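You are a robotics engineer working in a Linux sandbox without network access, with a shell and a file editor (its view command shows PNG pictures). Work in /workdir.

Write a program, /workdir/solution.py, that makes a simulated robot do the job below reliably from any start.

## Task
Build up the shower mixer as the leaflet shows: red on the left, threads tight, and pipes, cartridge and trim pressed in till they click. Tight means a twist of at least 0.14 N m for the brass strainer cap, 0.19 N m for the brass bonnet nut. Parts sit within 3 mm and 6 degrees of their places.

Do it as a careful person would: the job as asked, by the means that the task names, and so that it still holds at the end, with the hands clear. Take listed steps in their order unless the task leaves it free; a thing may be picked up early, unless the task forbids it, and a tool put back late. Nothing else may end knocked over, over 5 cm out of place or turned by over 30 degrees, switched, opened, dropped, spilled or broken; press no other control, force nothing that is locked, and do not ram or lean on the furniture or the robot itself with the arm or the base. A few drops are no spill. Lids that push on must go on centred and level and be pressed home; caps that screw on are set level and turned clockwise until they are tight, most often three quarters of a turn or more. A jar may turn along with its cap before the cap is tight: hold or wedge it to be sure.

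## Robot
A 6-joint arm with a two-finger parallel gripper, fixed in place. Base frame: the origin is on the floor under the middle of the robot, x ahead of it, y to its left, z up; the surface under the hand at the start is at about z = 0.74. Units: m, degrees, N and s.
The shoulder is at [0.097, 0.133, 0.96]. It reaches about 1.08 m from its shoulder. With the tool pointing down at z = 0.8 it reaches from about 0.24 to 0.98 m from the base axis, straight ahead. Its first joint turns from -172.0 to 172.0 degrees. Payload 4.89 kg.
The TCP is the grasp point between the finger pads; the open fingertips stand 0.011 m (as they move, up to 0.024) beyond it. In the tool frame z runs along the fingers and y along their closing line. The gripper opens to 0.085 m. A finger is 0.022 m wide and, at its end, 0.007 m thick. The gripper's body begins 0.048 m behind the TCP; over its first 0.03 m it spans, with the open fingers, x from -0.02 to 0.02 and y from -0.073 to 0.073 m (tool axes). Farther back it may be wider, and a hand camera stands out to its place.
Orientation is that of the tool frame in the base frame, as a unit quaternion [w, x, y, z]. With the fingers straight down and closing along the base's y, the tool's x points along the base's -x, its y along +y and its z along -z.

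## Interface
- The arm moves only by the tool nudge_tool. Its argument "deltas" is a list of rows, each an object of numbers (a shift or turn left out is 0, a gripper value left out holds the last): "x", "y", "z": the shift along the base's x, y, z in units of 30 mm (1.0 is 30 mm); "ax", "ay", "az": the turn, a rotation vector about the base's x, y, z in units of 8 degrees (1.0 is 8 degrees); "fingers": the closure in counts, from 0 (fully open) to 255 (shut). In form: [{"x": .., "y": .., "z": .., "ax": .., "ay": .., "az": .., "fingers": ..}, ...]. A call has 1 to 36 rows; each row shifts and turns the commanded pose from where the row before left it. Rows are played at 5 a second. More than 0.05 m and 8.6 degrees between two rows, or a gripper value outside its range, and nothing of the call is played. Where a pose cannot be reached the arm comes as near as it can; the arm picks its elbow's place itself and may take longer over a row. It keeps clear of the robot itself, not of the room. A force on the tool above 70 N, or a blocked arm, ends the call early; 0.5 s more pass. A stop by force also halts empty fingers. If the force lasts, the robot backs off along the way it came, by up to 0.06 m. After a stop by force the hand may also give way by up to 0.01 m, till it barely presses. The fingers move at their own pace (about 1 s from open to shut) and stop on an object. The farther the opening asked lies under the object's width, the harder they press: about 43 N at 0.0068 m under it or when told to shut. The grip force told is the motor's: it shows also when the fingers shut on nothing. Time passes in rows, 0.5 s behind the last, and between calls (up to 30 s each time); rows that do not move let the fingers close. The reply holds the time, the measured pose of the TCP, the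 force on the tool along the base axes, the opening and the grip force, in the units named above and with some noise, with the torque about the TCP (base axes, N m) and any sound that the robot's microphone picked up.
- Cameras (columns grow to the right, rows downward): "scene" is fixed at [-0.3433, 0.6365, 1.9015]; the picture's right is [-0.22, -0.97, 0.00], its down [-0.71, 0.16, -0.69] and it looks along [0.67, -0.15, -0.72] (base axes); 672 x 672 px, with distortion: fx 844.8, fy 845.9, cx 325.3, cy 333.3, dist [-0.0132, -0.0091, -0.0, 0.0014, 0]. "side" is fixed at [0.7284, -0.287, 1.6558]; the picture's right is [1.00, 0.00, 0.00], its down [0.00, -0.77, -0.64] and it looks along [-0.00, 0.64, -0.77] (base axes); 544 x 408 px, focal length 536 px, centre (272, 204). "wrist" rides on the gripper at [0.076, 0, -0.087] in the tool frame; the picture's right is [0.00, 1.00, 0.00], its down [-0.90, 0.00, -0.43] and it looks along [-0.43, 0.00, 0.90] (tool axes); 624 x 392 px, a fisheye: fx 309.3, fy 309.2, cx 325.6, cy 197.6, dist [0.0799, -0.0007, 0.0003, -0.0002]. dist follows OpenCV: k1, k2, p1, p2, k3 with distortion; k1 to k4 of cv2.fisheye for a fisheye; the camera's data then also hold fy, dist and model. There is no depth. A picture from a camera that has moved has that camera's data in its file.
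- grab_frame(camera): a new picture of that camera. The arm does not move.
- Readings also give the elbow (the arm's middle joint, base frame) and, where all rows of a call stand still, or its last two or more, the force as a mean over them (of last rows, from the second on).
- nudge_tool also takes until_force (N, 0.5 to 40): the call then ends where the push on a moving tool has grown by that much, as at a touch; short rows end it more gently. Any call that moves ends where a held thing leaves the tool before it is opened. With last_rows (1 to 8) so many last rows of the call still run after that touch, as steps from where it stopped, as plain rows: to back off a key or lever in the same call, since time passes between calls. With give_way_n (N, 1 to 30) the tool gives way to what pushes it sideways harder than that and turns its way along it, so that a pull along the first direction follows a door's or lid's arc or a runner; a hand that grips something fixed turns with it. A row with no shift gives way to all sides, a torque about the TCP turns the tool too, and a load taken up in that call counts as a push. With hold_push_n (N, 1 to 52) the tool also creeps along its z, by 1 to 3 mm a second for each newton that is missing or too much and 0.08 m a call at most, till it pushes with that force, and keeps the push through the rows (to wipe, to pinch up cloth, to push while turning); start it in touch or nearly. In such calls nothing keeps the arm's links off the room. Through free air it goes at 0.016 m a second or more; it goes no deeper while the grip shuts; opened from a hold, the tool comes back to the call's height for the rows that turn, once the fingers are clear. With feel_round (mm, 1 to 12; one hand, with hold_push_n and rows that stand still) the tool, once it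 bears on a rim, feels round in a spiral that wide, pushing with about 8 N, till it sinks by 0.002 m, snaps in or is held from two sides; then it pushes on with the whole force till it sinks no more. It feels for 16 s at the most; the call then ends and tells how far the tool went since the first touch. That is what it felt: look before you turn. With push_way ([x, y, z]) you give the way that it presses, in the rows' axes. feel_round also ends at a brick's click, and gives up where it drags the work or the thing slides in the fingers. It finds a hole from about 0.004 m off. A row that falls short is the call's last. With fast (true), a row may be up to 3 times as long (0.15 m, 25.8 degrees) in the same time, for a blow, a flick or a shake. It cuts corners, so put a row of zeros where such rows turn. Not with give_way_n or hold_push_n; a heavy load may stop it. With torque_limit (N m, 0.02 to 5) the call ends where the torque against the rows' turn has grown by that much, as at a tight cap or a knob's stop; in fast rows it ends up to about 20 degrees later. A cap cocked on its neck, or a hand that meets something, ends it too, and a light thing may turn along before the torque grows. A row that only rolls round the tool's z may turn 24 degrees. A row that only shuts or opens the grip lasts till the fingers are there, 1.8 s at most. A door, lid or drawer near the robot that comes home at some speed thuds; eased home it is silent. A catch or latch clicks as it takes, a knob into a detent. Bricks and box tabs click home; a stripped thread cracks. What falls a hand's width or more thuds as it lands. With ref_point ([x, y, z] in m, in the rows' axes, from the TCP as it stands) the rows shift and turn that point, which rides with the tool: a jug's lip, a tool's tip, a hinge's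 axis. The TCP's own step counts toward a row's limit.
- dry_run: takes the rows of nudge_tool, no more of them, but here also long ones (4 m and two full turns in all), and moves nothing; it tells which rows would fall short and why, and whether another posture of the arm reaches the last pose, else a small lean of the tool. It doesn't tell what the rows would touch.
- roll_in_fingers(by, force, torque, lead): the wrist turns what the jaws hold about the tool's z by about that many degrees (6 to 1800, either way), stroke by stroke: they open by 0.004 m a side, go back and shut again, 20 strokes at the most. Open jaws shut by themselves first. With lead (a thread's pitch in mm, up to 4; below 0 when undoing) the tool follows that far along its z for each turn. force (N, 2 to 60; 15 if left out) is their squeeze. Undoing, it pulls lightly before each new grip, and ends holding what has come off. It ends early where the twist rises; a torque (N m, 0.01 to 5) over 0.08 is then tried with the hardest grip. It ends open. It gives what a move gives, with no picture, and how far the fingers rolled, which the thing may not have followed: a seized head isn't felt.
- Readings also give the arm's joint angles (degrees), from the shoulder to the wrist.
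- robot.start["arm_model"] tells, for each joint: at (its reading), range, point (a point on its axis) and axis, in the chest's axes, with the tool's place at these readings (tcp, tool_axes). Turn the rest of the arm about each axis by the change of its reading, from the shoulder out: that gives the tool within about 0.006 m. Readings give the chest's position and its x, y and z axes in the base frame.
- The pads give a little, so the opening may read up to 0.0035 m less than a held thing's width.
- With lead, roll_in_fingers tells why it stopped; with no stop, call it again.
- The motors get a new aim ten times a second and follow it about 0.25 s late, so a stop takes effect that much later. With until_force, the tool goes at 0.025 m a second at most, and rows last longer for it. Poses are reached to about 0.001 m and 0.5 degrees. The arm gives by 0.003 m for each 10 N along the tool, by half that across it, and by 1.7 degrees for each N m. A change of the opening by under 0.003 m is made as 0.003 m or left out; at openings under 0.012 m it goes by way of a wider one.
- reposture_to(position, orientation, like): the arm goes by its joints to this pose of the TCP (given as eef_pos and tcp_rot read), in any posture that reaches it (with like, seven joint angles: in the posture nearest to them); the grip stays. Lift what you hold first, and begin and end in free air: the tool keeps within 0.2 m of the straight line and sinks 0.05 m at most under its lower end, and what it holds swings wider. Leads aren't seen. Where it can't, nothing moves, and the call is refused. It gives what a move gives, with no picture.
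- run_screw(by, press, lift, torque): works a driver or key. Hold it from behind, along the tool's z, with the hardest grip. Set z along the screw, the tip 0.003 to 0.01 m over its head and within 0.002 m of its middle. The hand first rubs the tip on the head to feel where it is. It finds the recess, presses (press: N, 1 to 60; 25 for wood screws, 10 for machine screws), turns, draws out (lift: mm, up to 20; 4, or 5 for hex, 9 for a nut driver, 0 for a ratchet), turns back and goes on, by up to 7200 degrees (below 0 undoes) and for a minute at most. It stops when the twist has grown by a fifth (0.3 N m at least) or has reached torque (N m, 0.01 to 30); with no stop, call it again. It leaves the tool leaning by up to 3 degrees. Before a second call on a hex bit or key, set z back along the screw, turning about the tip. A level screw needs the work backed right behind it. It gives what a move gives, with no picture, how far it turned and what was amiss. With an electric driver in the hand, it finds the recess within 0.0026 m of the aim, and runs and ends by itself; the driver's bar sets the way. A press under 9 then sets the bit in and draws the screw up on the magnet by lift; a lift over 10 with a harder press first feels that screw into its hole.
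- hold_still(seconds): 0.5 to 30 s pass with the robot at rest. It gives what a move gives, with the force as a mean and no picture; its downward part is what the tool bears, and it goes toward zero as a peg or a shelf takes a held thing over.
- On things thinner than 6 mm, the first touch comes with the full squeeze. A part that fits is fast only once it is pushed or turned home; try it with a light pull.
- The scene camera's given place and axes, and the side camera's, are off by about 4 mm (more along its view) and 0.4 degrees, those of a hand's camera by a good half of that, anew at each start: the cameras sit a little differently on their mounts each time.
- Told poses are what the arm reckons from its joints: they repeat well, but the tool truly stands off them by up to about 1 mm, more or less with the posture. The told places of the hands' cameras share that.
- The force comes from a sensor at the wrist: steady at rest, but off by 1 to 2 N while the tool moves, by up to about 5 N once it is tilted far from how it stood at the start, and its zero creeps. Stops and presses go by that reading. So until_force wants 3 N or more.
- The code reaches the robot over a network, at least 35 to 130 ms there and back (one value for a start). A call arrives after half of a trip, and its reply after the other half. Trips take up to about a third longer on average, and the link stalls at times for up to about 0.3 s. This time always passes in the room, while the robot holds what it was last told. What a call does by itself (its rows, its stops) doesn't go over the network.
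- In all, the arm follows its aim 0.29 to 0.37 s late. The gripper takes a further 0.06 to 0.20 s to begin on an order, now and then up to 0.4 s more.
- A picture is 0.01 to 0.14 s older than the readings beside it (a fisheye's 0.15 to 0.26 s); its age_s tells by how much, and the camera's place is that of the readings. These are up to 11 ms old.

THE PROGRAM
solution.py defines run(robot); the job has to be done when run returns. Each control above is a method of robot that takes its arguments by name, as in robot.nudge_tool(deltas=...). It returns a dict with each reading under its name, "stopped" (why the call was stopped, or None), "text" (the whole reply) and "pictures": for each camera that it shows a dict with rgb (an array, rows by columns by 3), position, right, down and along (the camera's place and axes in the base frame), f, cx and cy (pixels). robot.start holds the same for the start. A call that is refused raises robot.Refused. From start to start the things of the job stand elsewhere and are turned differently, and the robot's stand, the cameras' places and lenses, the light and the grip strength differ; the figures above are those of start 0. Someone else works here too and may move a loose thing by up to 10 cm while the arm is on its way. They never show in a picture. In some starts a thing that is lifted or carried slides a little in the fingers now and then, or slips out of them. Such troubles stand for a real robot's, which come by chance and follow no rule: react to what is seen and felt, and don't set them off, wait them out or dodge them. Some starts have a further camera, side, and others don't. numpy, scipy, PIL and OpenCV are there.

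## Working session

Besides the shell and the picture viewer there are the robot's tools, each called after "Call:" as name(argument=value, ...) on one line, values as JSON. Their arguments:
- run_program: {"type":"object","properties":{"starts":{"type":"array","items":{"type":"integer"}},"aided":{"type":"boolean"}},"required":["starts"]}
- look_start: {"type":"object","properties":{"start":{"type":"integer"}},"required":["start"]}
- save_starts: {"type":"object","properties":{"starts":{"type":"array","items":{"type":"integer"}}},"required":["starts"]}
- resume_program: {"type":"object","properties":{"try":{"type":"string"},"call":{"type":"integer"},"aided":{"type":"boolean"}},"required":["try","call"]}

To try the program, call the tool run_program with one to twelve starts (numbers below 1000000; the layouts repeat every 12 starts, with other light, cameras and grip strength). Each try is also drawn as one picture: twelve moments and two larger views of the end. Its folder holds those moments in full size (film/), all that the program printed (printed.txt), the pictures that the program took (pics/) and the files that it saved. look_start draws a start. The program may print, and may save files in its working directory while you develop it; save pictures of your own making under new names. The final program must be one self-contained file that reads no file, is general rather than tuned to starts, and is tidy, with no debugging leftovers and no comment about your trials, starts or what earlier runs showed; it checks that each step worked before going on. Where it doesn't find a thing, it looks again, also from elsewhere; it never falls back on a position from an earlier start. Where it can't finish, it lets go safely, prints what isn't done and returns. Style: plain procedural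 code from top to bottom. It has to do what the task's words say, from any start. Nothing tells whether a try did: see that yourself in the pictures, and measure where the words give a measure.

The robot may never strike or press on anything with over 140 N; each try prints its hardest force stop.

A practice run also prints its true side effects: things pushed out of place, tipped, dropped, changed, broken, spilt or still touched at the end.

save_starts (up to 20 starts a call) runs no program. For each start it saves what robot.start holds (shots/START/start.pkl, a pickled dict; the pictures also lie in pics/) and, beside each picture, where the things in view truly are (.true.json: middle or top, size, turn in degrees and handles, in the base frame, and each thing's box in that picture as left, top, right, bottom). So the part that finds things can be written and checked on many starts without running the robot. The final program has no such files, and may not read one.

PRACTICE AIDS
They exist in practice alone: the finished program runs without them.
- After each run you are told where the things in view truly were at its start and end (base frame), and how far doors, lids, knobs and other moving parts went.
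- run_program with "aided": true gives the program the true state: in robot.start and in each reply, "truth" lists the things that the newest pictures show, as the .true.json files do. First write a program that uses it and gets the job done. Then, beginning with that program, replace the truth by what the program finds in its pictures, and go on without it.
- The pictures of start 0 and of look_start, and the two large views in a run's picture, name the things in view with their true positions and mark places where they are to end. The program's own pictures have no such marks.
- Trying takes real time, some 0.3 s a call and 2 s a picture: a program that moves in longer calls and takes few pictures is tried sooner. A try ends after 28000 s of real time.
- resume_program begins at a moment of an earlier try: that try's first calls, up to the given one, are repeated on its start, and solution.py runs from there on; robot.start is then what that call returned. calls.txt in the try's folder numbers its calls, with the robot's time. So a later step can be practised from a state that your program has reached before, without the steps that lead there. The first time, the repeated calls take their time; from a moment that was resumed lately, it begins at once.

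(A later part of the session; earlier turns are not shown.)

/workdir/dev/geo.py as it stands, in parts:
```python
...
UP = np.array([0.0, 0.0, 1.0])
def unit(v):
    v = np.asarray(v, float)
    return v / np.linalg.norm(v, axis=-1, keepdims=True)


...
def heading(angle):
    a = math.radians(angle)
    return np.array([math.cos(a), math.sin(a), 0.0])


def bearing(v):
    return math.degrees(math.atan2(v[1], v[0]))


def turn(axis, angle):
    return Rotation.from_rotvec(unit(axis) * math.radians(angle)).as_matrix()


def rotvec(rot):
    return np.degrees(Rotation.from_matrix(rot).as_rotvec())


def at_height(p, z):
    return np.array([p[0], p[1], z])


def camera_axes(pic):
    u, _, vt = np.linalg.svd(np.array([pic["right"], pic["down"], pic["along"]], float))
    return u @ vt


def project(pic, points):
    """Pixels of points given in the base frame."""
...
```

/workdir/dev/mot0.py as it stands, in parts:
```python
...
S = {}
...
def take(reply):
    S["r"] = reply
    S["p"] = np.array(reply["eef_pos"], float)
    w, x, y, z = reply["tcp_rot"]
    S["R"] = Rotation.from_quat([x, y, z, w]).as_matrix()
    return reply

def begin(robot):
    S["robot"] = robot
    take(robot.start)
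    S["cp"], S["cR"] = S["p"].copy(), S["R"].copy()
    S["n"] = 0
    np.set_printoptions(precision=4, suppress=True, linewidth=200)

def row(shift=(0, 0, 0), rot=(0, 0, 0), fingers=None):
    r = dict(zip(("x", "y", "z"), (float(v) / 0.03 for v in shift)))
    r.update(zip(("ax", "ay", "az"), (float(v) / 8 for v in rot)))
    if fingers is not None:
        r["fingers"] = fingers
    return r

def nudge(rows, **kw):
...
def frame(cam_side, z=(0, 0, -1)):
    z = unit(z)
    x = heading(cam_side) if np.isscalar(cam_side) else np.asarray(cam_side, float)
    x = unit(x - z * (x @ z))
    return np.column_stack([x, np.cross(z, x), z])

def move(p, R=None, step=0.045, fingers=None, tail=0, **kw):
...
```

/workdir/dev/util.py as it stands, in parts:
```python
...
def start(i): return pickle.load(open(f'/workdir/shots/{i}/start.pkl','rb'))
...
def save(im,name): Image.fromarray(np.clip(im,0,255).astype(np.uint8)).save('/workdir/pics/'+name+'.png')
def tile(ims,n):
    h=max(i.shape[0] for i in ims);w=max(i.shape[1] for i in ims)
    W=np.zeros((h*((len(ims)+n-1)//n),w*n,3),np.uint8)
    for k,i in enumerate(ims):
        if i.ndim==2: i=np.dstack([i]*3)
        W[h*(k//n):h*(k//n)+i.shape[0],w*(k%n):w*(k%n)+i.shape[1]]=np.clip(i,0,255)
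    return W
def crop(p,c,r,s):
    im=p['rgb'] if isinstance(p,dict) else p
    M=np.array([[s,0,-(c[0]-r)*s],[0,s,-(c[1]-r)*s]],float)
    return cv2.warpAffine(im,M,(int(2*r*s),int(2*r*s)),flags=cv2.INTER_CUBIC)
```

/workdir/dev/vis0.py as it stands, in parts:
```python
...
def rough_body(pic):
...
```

Call:
run_program(starts=[1], aided=true)

```text
start 1: the program ran to its end; ended at 132 s after 92 calls; force stops 0; side effects: none; picture: runs/005_start1/film.png
truly, at the start (base frame, m): inlet strainer middle [0.511, 0.608, 0.76], turned 45.0 degrees; inlet strainer middle [0.476, 0.376, 0.76], turned 93.0 degrees; red limit ring middle [0.808, 0.48, 0.746], turned 100.0 degrees; chrome sleeve middle [0.828, 0.171, 0.77], turned 147.0 degrees; red supply pipe middle [0.379, 0.691, 0.748], turned -115.0 degrees; brass strainer cap middle [0.636, 0.514, 0.753], turned 119.0 degrees; blue supply pipe middle [0.794, 0.35, 0.748], turned -171.0 degrees; brass strainer cap middle [0.404, 0.462, 0.753], turned 153.0 degrees; valve cartridge middle [0.312, 0.632, 0.753], turned -100.0 degrees; brass bonnet nut middle [0.614, 0.265, 0.749], turned 139.0 degrees; chrome trim plate middle [0.402, 0.778, 0.763], turned 53.0 degrees; shower lever middle [0.872, 0.398, 0.755], turned -116.0 degrees; white lever button middle [0.683, 0.485, 0.748], turned -59.0 degrees
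truly, at the end (base frame, m): inlet strainer middle [0.511, 0.608, 0.76], turned 45.0 degrees; inlet strainer middle [0.476, 0.376, 0.76], turned 93.0 degrees; red limit ring middle [0.808, 0.48, 0.746], turned 100.0 degrees; chrome sleeve middle [0.828, 0.171, 0.77], turned 147.0 degrees; red supply pipe middle [0.379, 0.691, 0.748], turned -115.0 degrees; brass strainer cap middle [0.636, 0.514, 0.753], turned 119.0 degrees; blue supply pipe middle [0.794, 0.35, 0.748], turned -171.0 degrees; brass strainer cap middle [0.404, 0.462, 0.753], turned 153.0 degrees; valve cartridge middle [0.312, 0.632, 0.753], turned -100.0 degrees; brass bonnet nut middle [0.614, 0.265, 0.749], turned 139.0 degrees; chrome trim plate middle [0.402, 0.778, 0.763], turned 53.0 degrees; shower lever middle [0.872, 0.398, 0.755], turned -116.0 degrees; white lever button middle [0.683, 0.485, 0.748], turned -59.0 degrees
.0] op 0.0111 0.0 q [31.0, 17.1, 0.0, 138.2, 152.7, 98.6, -10.0] None ['mean force: [-0.28, -0.21, 1.35]']
  up t 116.0 p [0.3342 0.2794 0.78  ] err [0.6 0.9 0. ] [0. 0. 0.] F [-0.1, -0.3, -0.3] M [0.04, -0.01, -0.03] op 0.0111 0.0 q [31.1, 14.8, 0.0, 137.6, 149.7, 98.6, -9.9] None ['mean force: [-0.24, -0.32, -0.14]']
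c255 t 117.7 p [0.3342 0.2794 0.78  ] err [0.6 0.9 0. ] [0. 0. 0.] F [-0.3, -0.2, -0.4] M [0.02, -0.03, -0.04] op 0.0 44.9 q [31.1, 14.8, 0.0, 137.6, 149.7, 98.6, -9.9] None ['mean force: [-0.16, -0.33, -0.33]']
touch t 121.8 p [0.3337 0.2784 0.7651] err [0. 0. 0.] [0. 0. 0.] F [-0.6, 0.0, 1.3] M [0.02, -0.01, -0.01] op 0.0 44.6 q [31.0, 17.4, 0.0, 138.1, 152.9, 98.6, -10.0] stopped in row 17: the force on the tool changed by as much as was asked; the commanded pose now lies on the row's line, as far along as the tool got ["stopped in row 17: the force on the tool changed by as much as was asked; the commanded pose now lies on the row's line, as far along as the tool got"]
  still t 122.9 p [0.3338 0.2784 0.7651] err [0.1 0.  0. ] [0. 0. 0.] F [-0.4, 0.1, 0.4] M [0.01, -0.04, 0.0] op 0.0 44.3 q [31.0, 17.4, 0.0, 138.1, 152.9, 98.6, -10.0] None ['mean force: [-0.37, -0.22, 0.76]']
  up t 124.2 p [0.3338 0.2787 0.7798] err [ 0.2  0.2 -0.2] [0. 0. 0.] F [-0.1, -0.9, 0.1] M [0.13, -0.01, -0.03] op 0.0 45.1 q [31.0, 14.8, 0.0, 137.7, 149.8, 98.6, -10.0] None ['mean force: [-0.42, -0.94, 0.16]']
small t 125.2 p [0.3338 0.2788 0.7798] err [-0.1  0.3 -0.2] [0. 0. 0.] F [0.0, -1.2, 0.0] M [0.17, 0.0, -0.04] op 0.0 44.8 q [31.0, 14.8, 0.0, 137.7, 149.8, 98.6, -10.0] None []
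small t 126.3 p [0.3338 0.2788 0.7798] err [-0.4  0.3 -0.2] [0. 0. 0.] F [0.0, -0.9, -0.1] M [0.13, 0.01, -0.04] op 0.0 44.9 q [31.0, 14.8, 0.0, 137.7, 149.8, 98.6, -10.0] None []
small t 127.5 p [0.3348 0.2784 0.7797] err [ 0.3 -0.1 -0.3] [0. 0. 0.] F [0.1, -0.8, 0.2] M [0.12, 0.03, -0.03] op 0.0 44.7 q [30.9, 14.8, 0.0, 137.6, 149.8, 98.7, -10.1] None []
small t 128.5 p [0.3347 0.2784 0.7797] err [ 0.5 -0.1 -0.3] [0. 0. 0.] F [0.0, -0.6, 0.2] M [0.09, 0.01, -0.03] op 0.0 44.7 q [30.9, 14.8, 0.0, 137.6, 149.8, 98.7, -10.1] None []
small t 129.6 p [0.3338 0.2788 0.7796] err [-0.1  0.3 -0.4] [0. 0. 0.] F [0.0, -0.6, 0.1] M [0.08, 0.01, -0.03] op 0.0 44.3 q [31.1, 14.8, 0.0, 137.7, 149.8, 98.6, -10.0] None []
small t 130.6 p [0.3328 0.2792 0.7796] err [-0.1  0.7 -0.4] [0. 0. 0.] F [0.5, -0.7, 0.3] M [0.1, 0.08, -0.04] op 0.0 44.8 q [31.2, 14.7, 0.0, 137.7, 149.8, 98.6, -9.8] None []
```

```bash
cd /workdir; sed -e 's/ q \[[^]]*\]//; s/ M \[[^]]*\]//' runs/005_start1/printed.txt | head -36 | cut -c1-330
```

```text
still t 3.5 p [0.4731 0.4227 1.0398] err [ 0.6  0.4 -0.2] [-0.04  0.11  0.01] F [-0.3, 0.0, -0.5] op 0.0852 0.0 None ['mean force: [-0.45, -0.17, -0.74]']
['stopped', 'text', 'taken', 'truth', 'pictures'] taken
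[0.4217 0.3686 1.1281] [-0.001, -0.391, 0.921, 0.0]
still t 4.7 p [0.4731 0.4227 1.0398] err [ 0.6  0.4 -0.2] [-0.04  0.11  0.01] F [-0.5, -0.1, -0.5] op 0.0852 0.0 None ['mean force: [-0.43, -0.11, -0.68]']
[0.4217 0.3686 1.1281] [-0.001, -0.391, 0.921, 0.0]
still t 5.9 p [0.4731 0.4227 1.0398] err [ 0.6  0.4 -0.2] [-0.04  0.11  0.01] F [-0.2, 0.1, -0.9] op 0.0852 0.0 None ['mean force: [-0.43, -0.12, -0.7]']
[0.4217 0.3686 1.1281] [-0.001, -0.391, 0.921, 0.0]
still t 7.1 p [0.4731 0.4227 1.0398] err [ 0.6  0.4 -0.2] [-0.04  0.11  0.01] F [-0.5, -0.1, -0.6] op 0.0852 0.0 None ['mean force: [-0.41, -0.13, -0.7]']
[0.4217 0.3686 1.1281] [-0.001, -0.391, 0.921, 0.0]
 t 11.6 p [0.5289 0.4803 0.8898] err [ 0.8  0.4 -0.2] [-0.08  0.24  0.21] F [0.4, -0.2, 0.6] op 0.0852 0.1 None ['mean force: [0.25, -0.06, 0.35]']
 t 14.0 p [0.5289 0.4803 0.8898] err [ 0.8  0.4 -0.2] [-0.15 -0.06 -0.05] F [0.2, -0.3, 0.9] op 0.0852 0.0 None ['mean force: [-0.02, -0.38, 0.85]']
 t 16.3 p [0.5288 0.4803 0.8897] err [ 0.7  0.4 -0.3] [-0.11 -0.12  0.03] F [-0.4, -0.7, 0.6] op 0.0852 0.0 None ['mean force: [-0.03, -0.65, 0.55]']
 t 18.6 p [0.5288 0.4803 0.8896] err [ 0.7  0.4 -0.4] [ 0.04 -0.11  0.16] F [-0.5, -0.3, 0.1] op 0.0852 0.1 None ['mean force: [-0.56, -0.25, 0.14]']
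 t 21.0 p [0.5287 0.4804 0.8894] err [ 0.6  0.5 -0.6] [ 0.08 -0.08 -0.03] F [-0.6, -1.2, 0.0] op 0.0852 0.1 None ['mean force: [-0.5, -0.81, 0.05]']
 t 23.3 p [0.5287 0.4805 0.8898] err [ 0.6  0.6 -0.2] [ 0.15  0.06 -0.05] F [-0.2, -0.2, -0.4] op 0.0852 0.1 None ['mean force: [-0.39, -0.22, 0.13]']
 t 25.7 p [0.5288 0.4806 0.8899] err [ 0.7  0.7 -0.1] [-0.    0.11  0.03] F [-0.3, -0.5, 0.0] op 0.0852 0.0 None ['mean force: [-0.44, -0.35, 0.22]']
c0 t 58.2 p [0.346  0.279  0.7921] err [12.4  0.5 12.1] [-8.75 -2.59 -4.76] F [0.0, -0.2, 0.9] op 0.0852 0.0 None ['mean force: [0.11, -0.29, 0.87]']
touch t 66.2 p [0.3471 0.2792 0.7582] err [0. 0. 0.] [0. 0. 0.] F [0.0, -0.3, 1.2] op 0.0852 0.4 stopped in row 36: the force on the tool changed by as much as was asked; the commanded pose now lies on the row's line, as far along as the tool got ["stopped in row 36: the force on the tool changed by as much as was asked; the com
  still t 67.3 p [0.347  0.2792 0.7582] err [-0.1  0.   0. ] [0. 0. 0.] F [0.2, -0.6, 1.2] op 0.0852 0.0 None ['mean force: [0.17, -0.57, 1.24]']
  up t 68.6 p [0.333  0.2781 0.7795] err [-0.6 -0.4 -0.5] [-0.11 -0.04  0.  ] F [-0.3, 0.0, -0.7] op 0.0852 0.0 None ['mean force: [-0.48, -0.25, -0.02]']
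c40 t 70.2 p [0.333  0.2781 0.7795] err [-0.6 -0.4 -0.5] [-0.11 -0.04  0.  ] F [-0.2, 0.2, -0.2] op 0.0723 0.0 None ['mean force: [-0.18, 0.04, -0.36]']
touch t 74.8 p [0.3328 0.2783 0.762 ] err [0. 0. 0.] [0. 0. 0.] F [-0.3, -0.9, 0.7] op 0.0723 0.0 stopped in row 20: the force on the tool changed by as much as was asked; the commanded pose now lies on the row's line, as far along as the tool got ["stopped in row 20: the force on the tool changed by as much as was asked; the co
  still t 75.9 p [0.3328 0.2783 0.762 ] err [0. 0. 0.] [0. 0. 0.] F [-0.4, -0.5, 0.4] op 0.0723 0.0 None ['mean force: [-0.46, -0.71, 0.22]']
  up t 77.1 p [0.3341 0.2787 0.7802] err [0.5 0.2 0.2] [0. 0. 0.] F [-0.4, -0.9, -0.5] op 0.0723 0.1 None ['mean force: [-0.6, -0.83, -0.08]']
c80 t 78.8 p [0.3341 0.2787 0.7801] err [0.5 0.2 0.1] [0. 0. 0.] F [-0.8, -0.8, -0.2] op 0.0585 0.0 None ['mean force: [-0.42, -0.81, -0.29]']
touch t 83.0 p [0.3338 0.2787 0.7648] err [0. 0. 0.] [0. 0. 0.] F [-0.4, -0.5, 1.0] op 0.0585 0.1 stopped in row 18: the force on the tool changed by as much as was asked; the commanded pose now lies on the row's line, as far along as the tool got ["stopped in row 18: the force on the tool changed by as much as was asked; the co
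  still t 84.0 p [0.3338 0.2788 0.7648] err [0.  0.1 0. ] [-0.11 -0.04  0.  ] F [-0.3, -0.5, 1.0] op 0.0585 0.0 None ['mean force: [-0.27, -0.44, 0.9]']
  up t 85.3 p [0.3338 0.2788 0.7796] err [ 0.2  0.3 -0.4] [-0.11 -0.04  0.  ] F [0.6, -0.2, -0.5] op 0.0585 0.0 None ['mean force: [0.33, -0.21, -0.11]']
c120 t 86.8 p [0.3338 0.2788 0.7796] err [ 0.2  0.3 -0.4] [-0.11 -0.04  0.  ] F [0.7, -0.5, -0.4] op 0.0453 0.0 None ['mean force: [0.59, -0.22, -0.24]']
touch t 90.7 p [0.3336 0.2789 0.7661] err [0. 0. 0.] [0. 0. 0.] F [-0.2, -0.6, 1.0] op 0.0453 0.2 stopped in row 16: the force on the tool changed by as much as was asked; the commanded pose now lies on the row's line, as far along as the tool got ["stopped in row 16: the force on the tool changed by as much as was asked; the co
  still t 91.8 p [0.3337 0.279  0.7661] err [0.1 0.1 0. ] [-0.11 -0.04  0.  ] F [-0.3, -0.6, 0.9] op 0.0453 0.1 None ['mean force: [-0.27, -0.46, 0.96]']
  up t 93.0 p [0.3331 0.2776 0.7797] err [-0.5 -0.9 -0.3] [-0.11 -0.04  0.  ] F [0.9, -0.4, -0.1] op 0.0453 0.0 None ['mean force: [0.39, -0.45, -0.12]']
c160 t 94.7 p [0.3331 0.2776 0.7797] err [-0.5 -0.9 -0.3] [-0.11 -0.04  0.  ] F [1.2, -0.1, -0.6] op 0.0324 0.2 None ['mean force: [0.68, -0.3, -0.35]']
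touch t 98.4 p [0.3332 0.2781 0.7668] err [0. 0. 0.] [0. 0. 0.] F [-0.8, -0.4, 0.5] op 0.0324 0.1 stopped in row 15: the force on the tool changed by as much as was asked; the commanded pose now lies on the row's line, as far along as the tool got ["stopped in row 15: the force on the tool changed by as much as was asked; the co
  still t 99.5 p [0.3333 0.2781 0.7668] err [0.1 0.  0. ] [-0.11 -0.04  0.  ] F [-0.2, -0.3, 0.4] op 0.0324 0.1 None ['mean force: [-0.63, -0.22, 0.61]']
  up t 100.7 p [0.3335 0.2781 0.78  ] err [-0.1 -0.4  0. ] [-0.11 -0.04  0.  ] F [0.1, -0.3, -0.3] op 0.0324 0.0 None ['mean force: [-0.21, -0.17, -0.02]']
```

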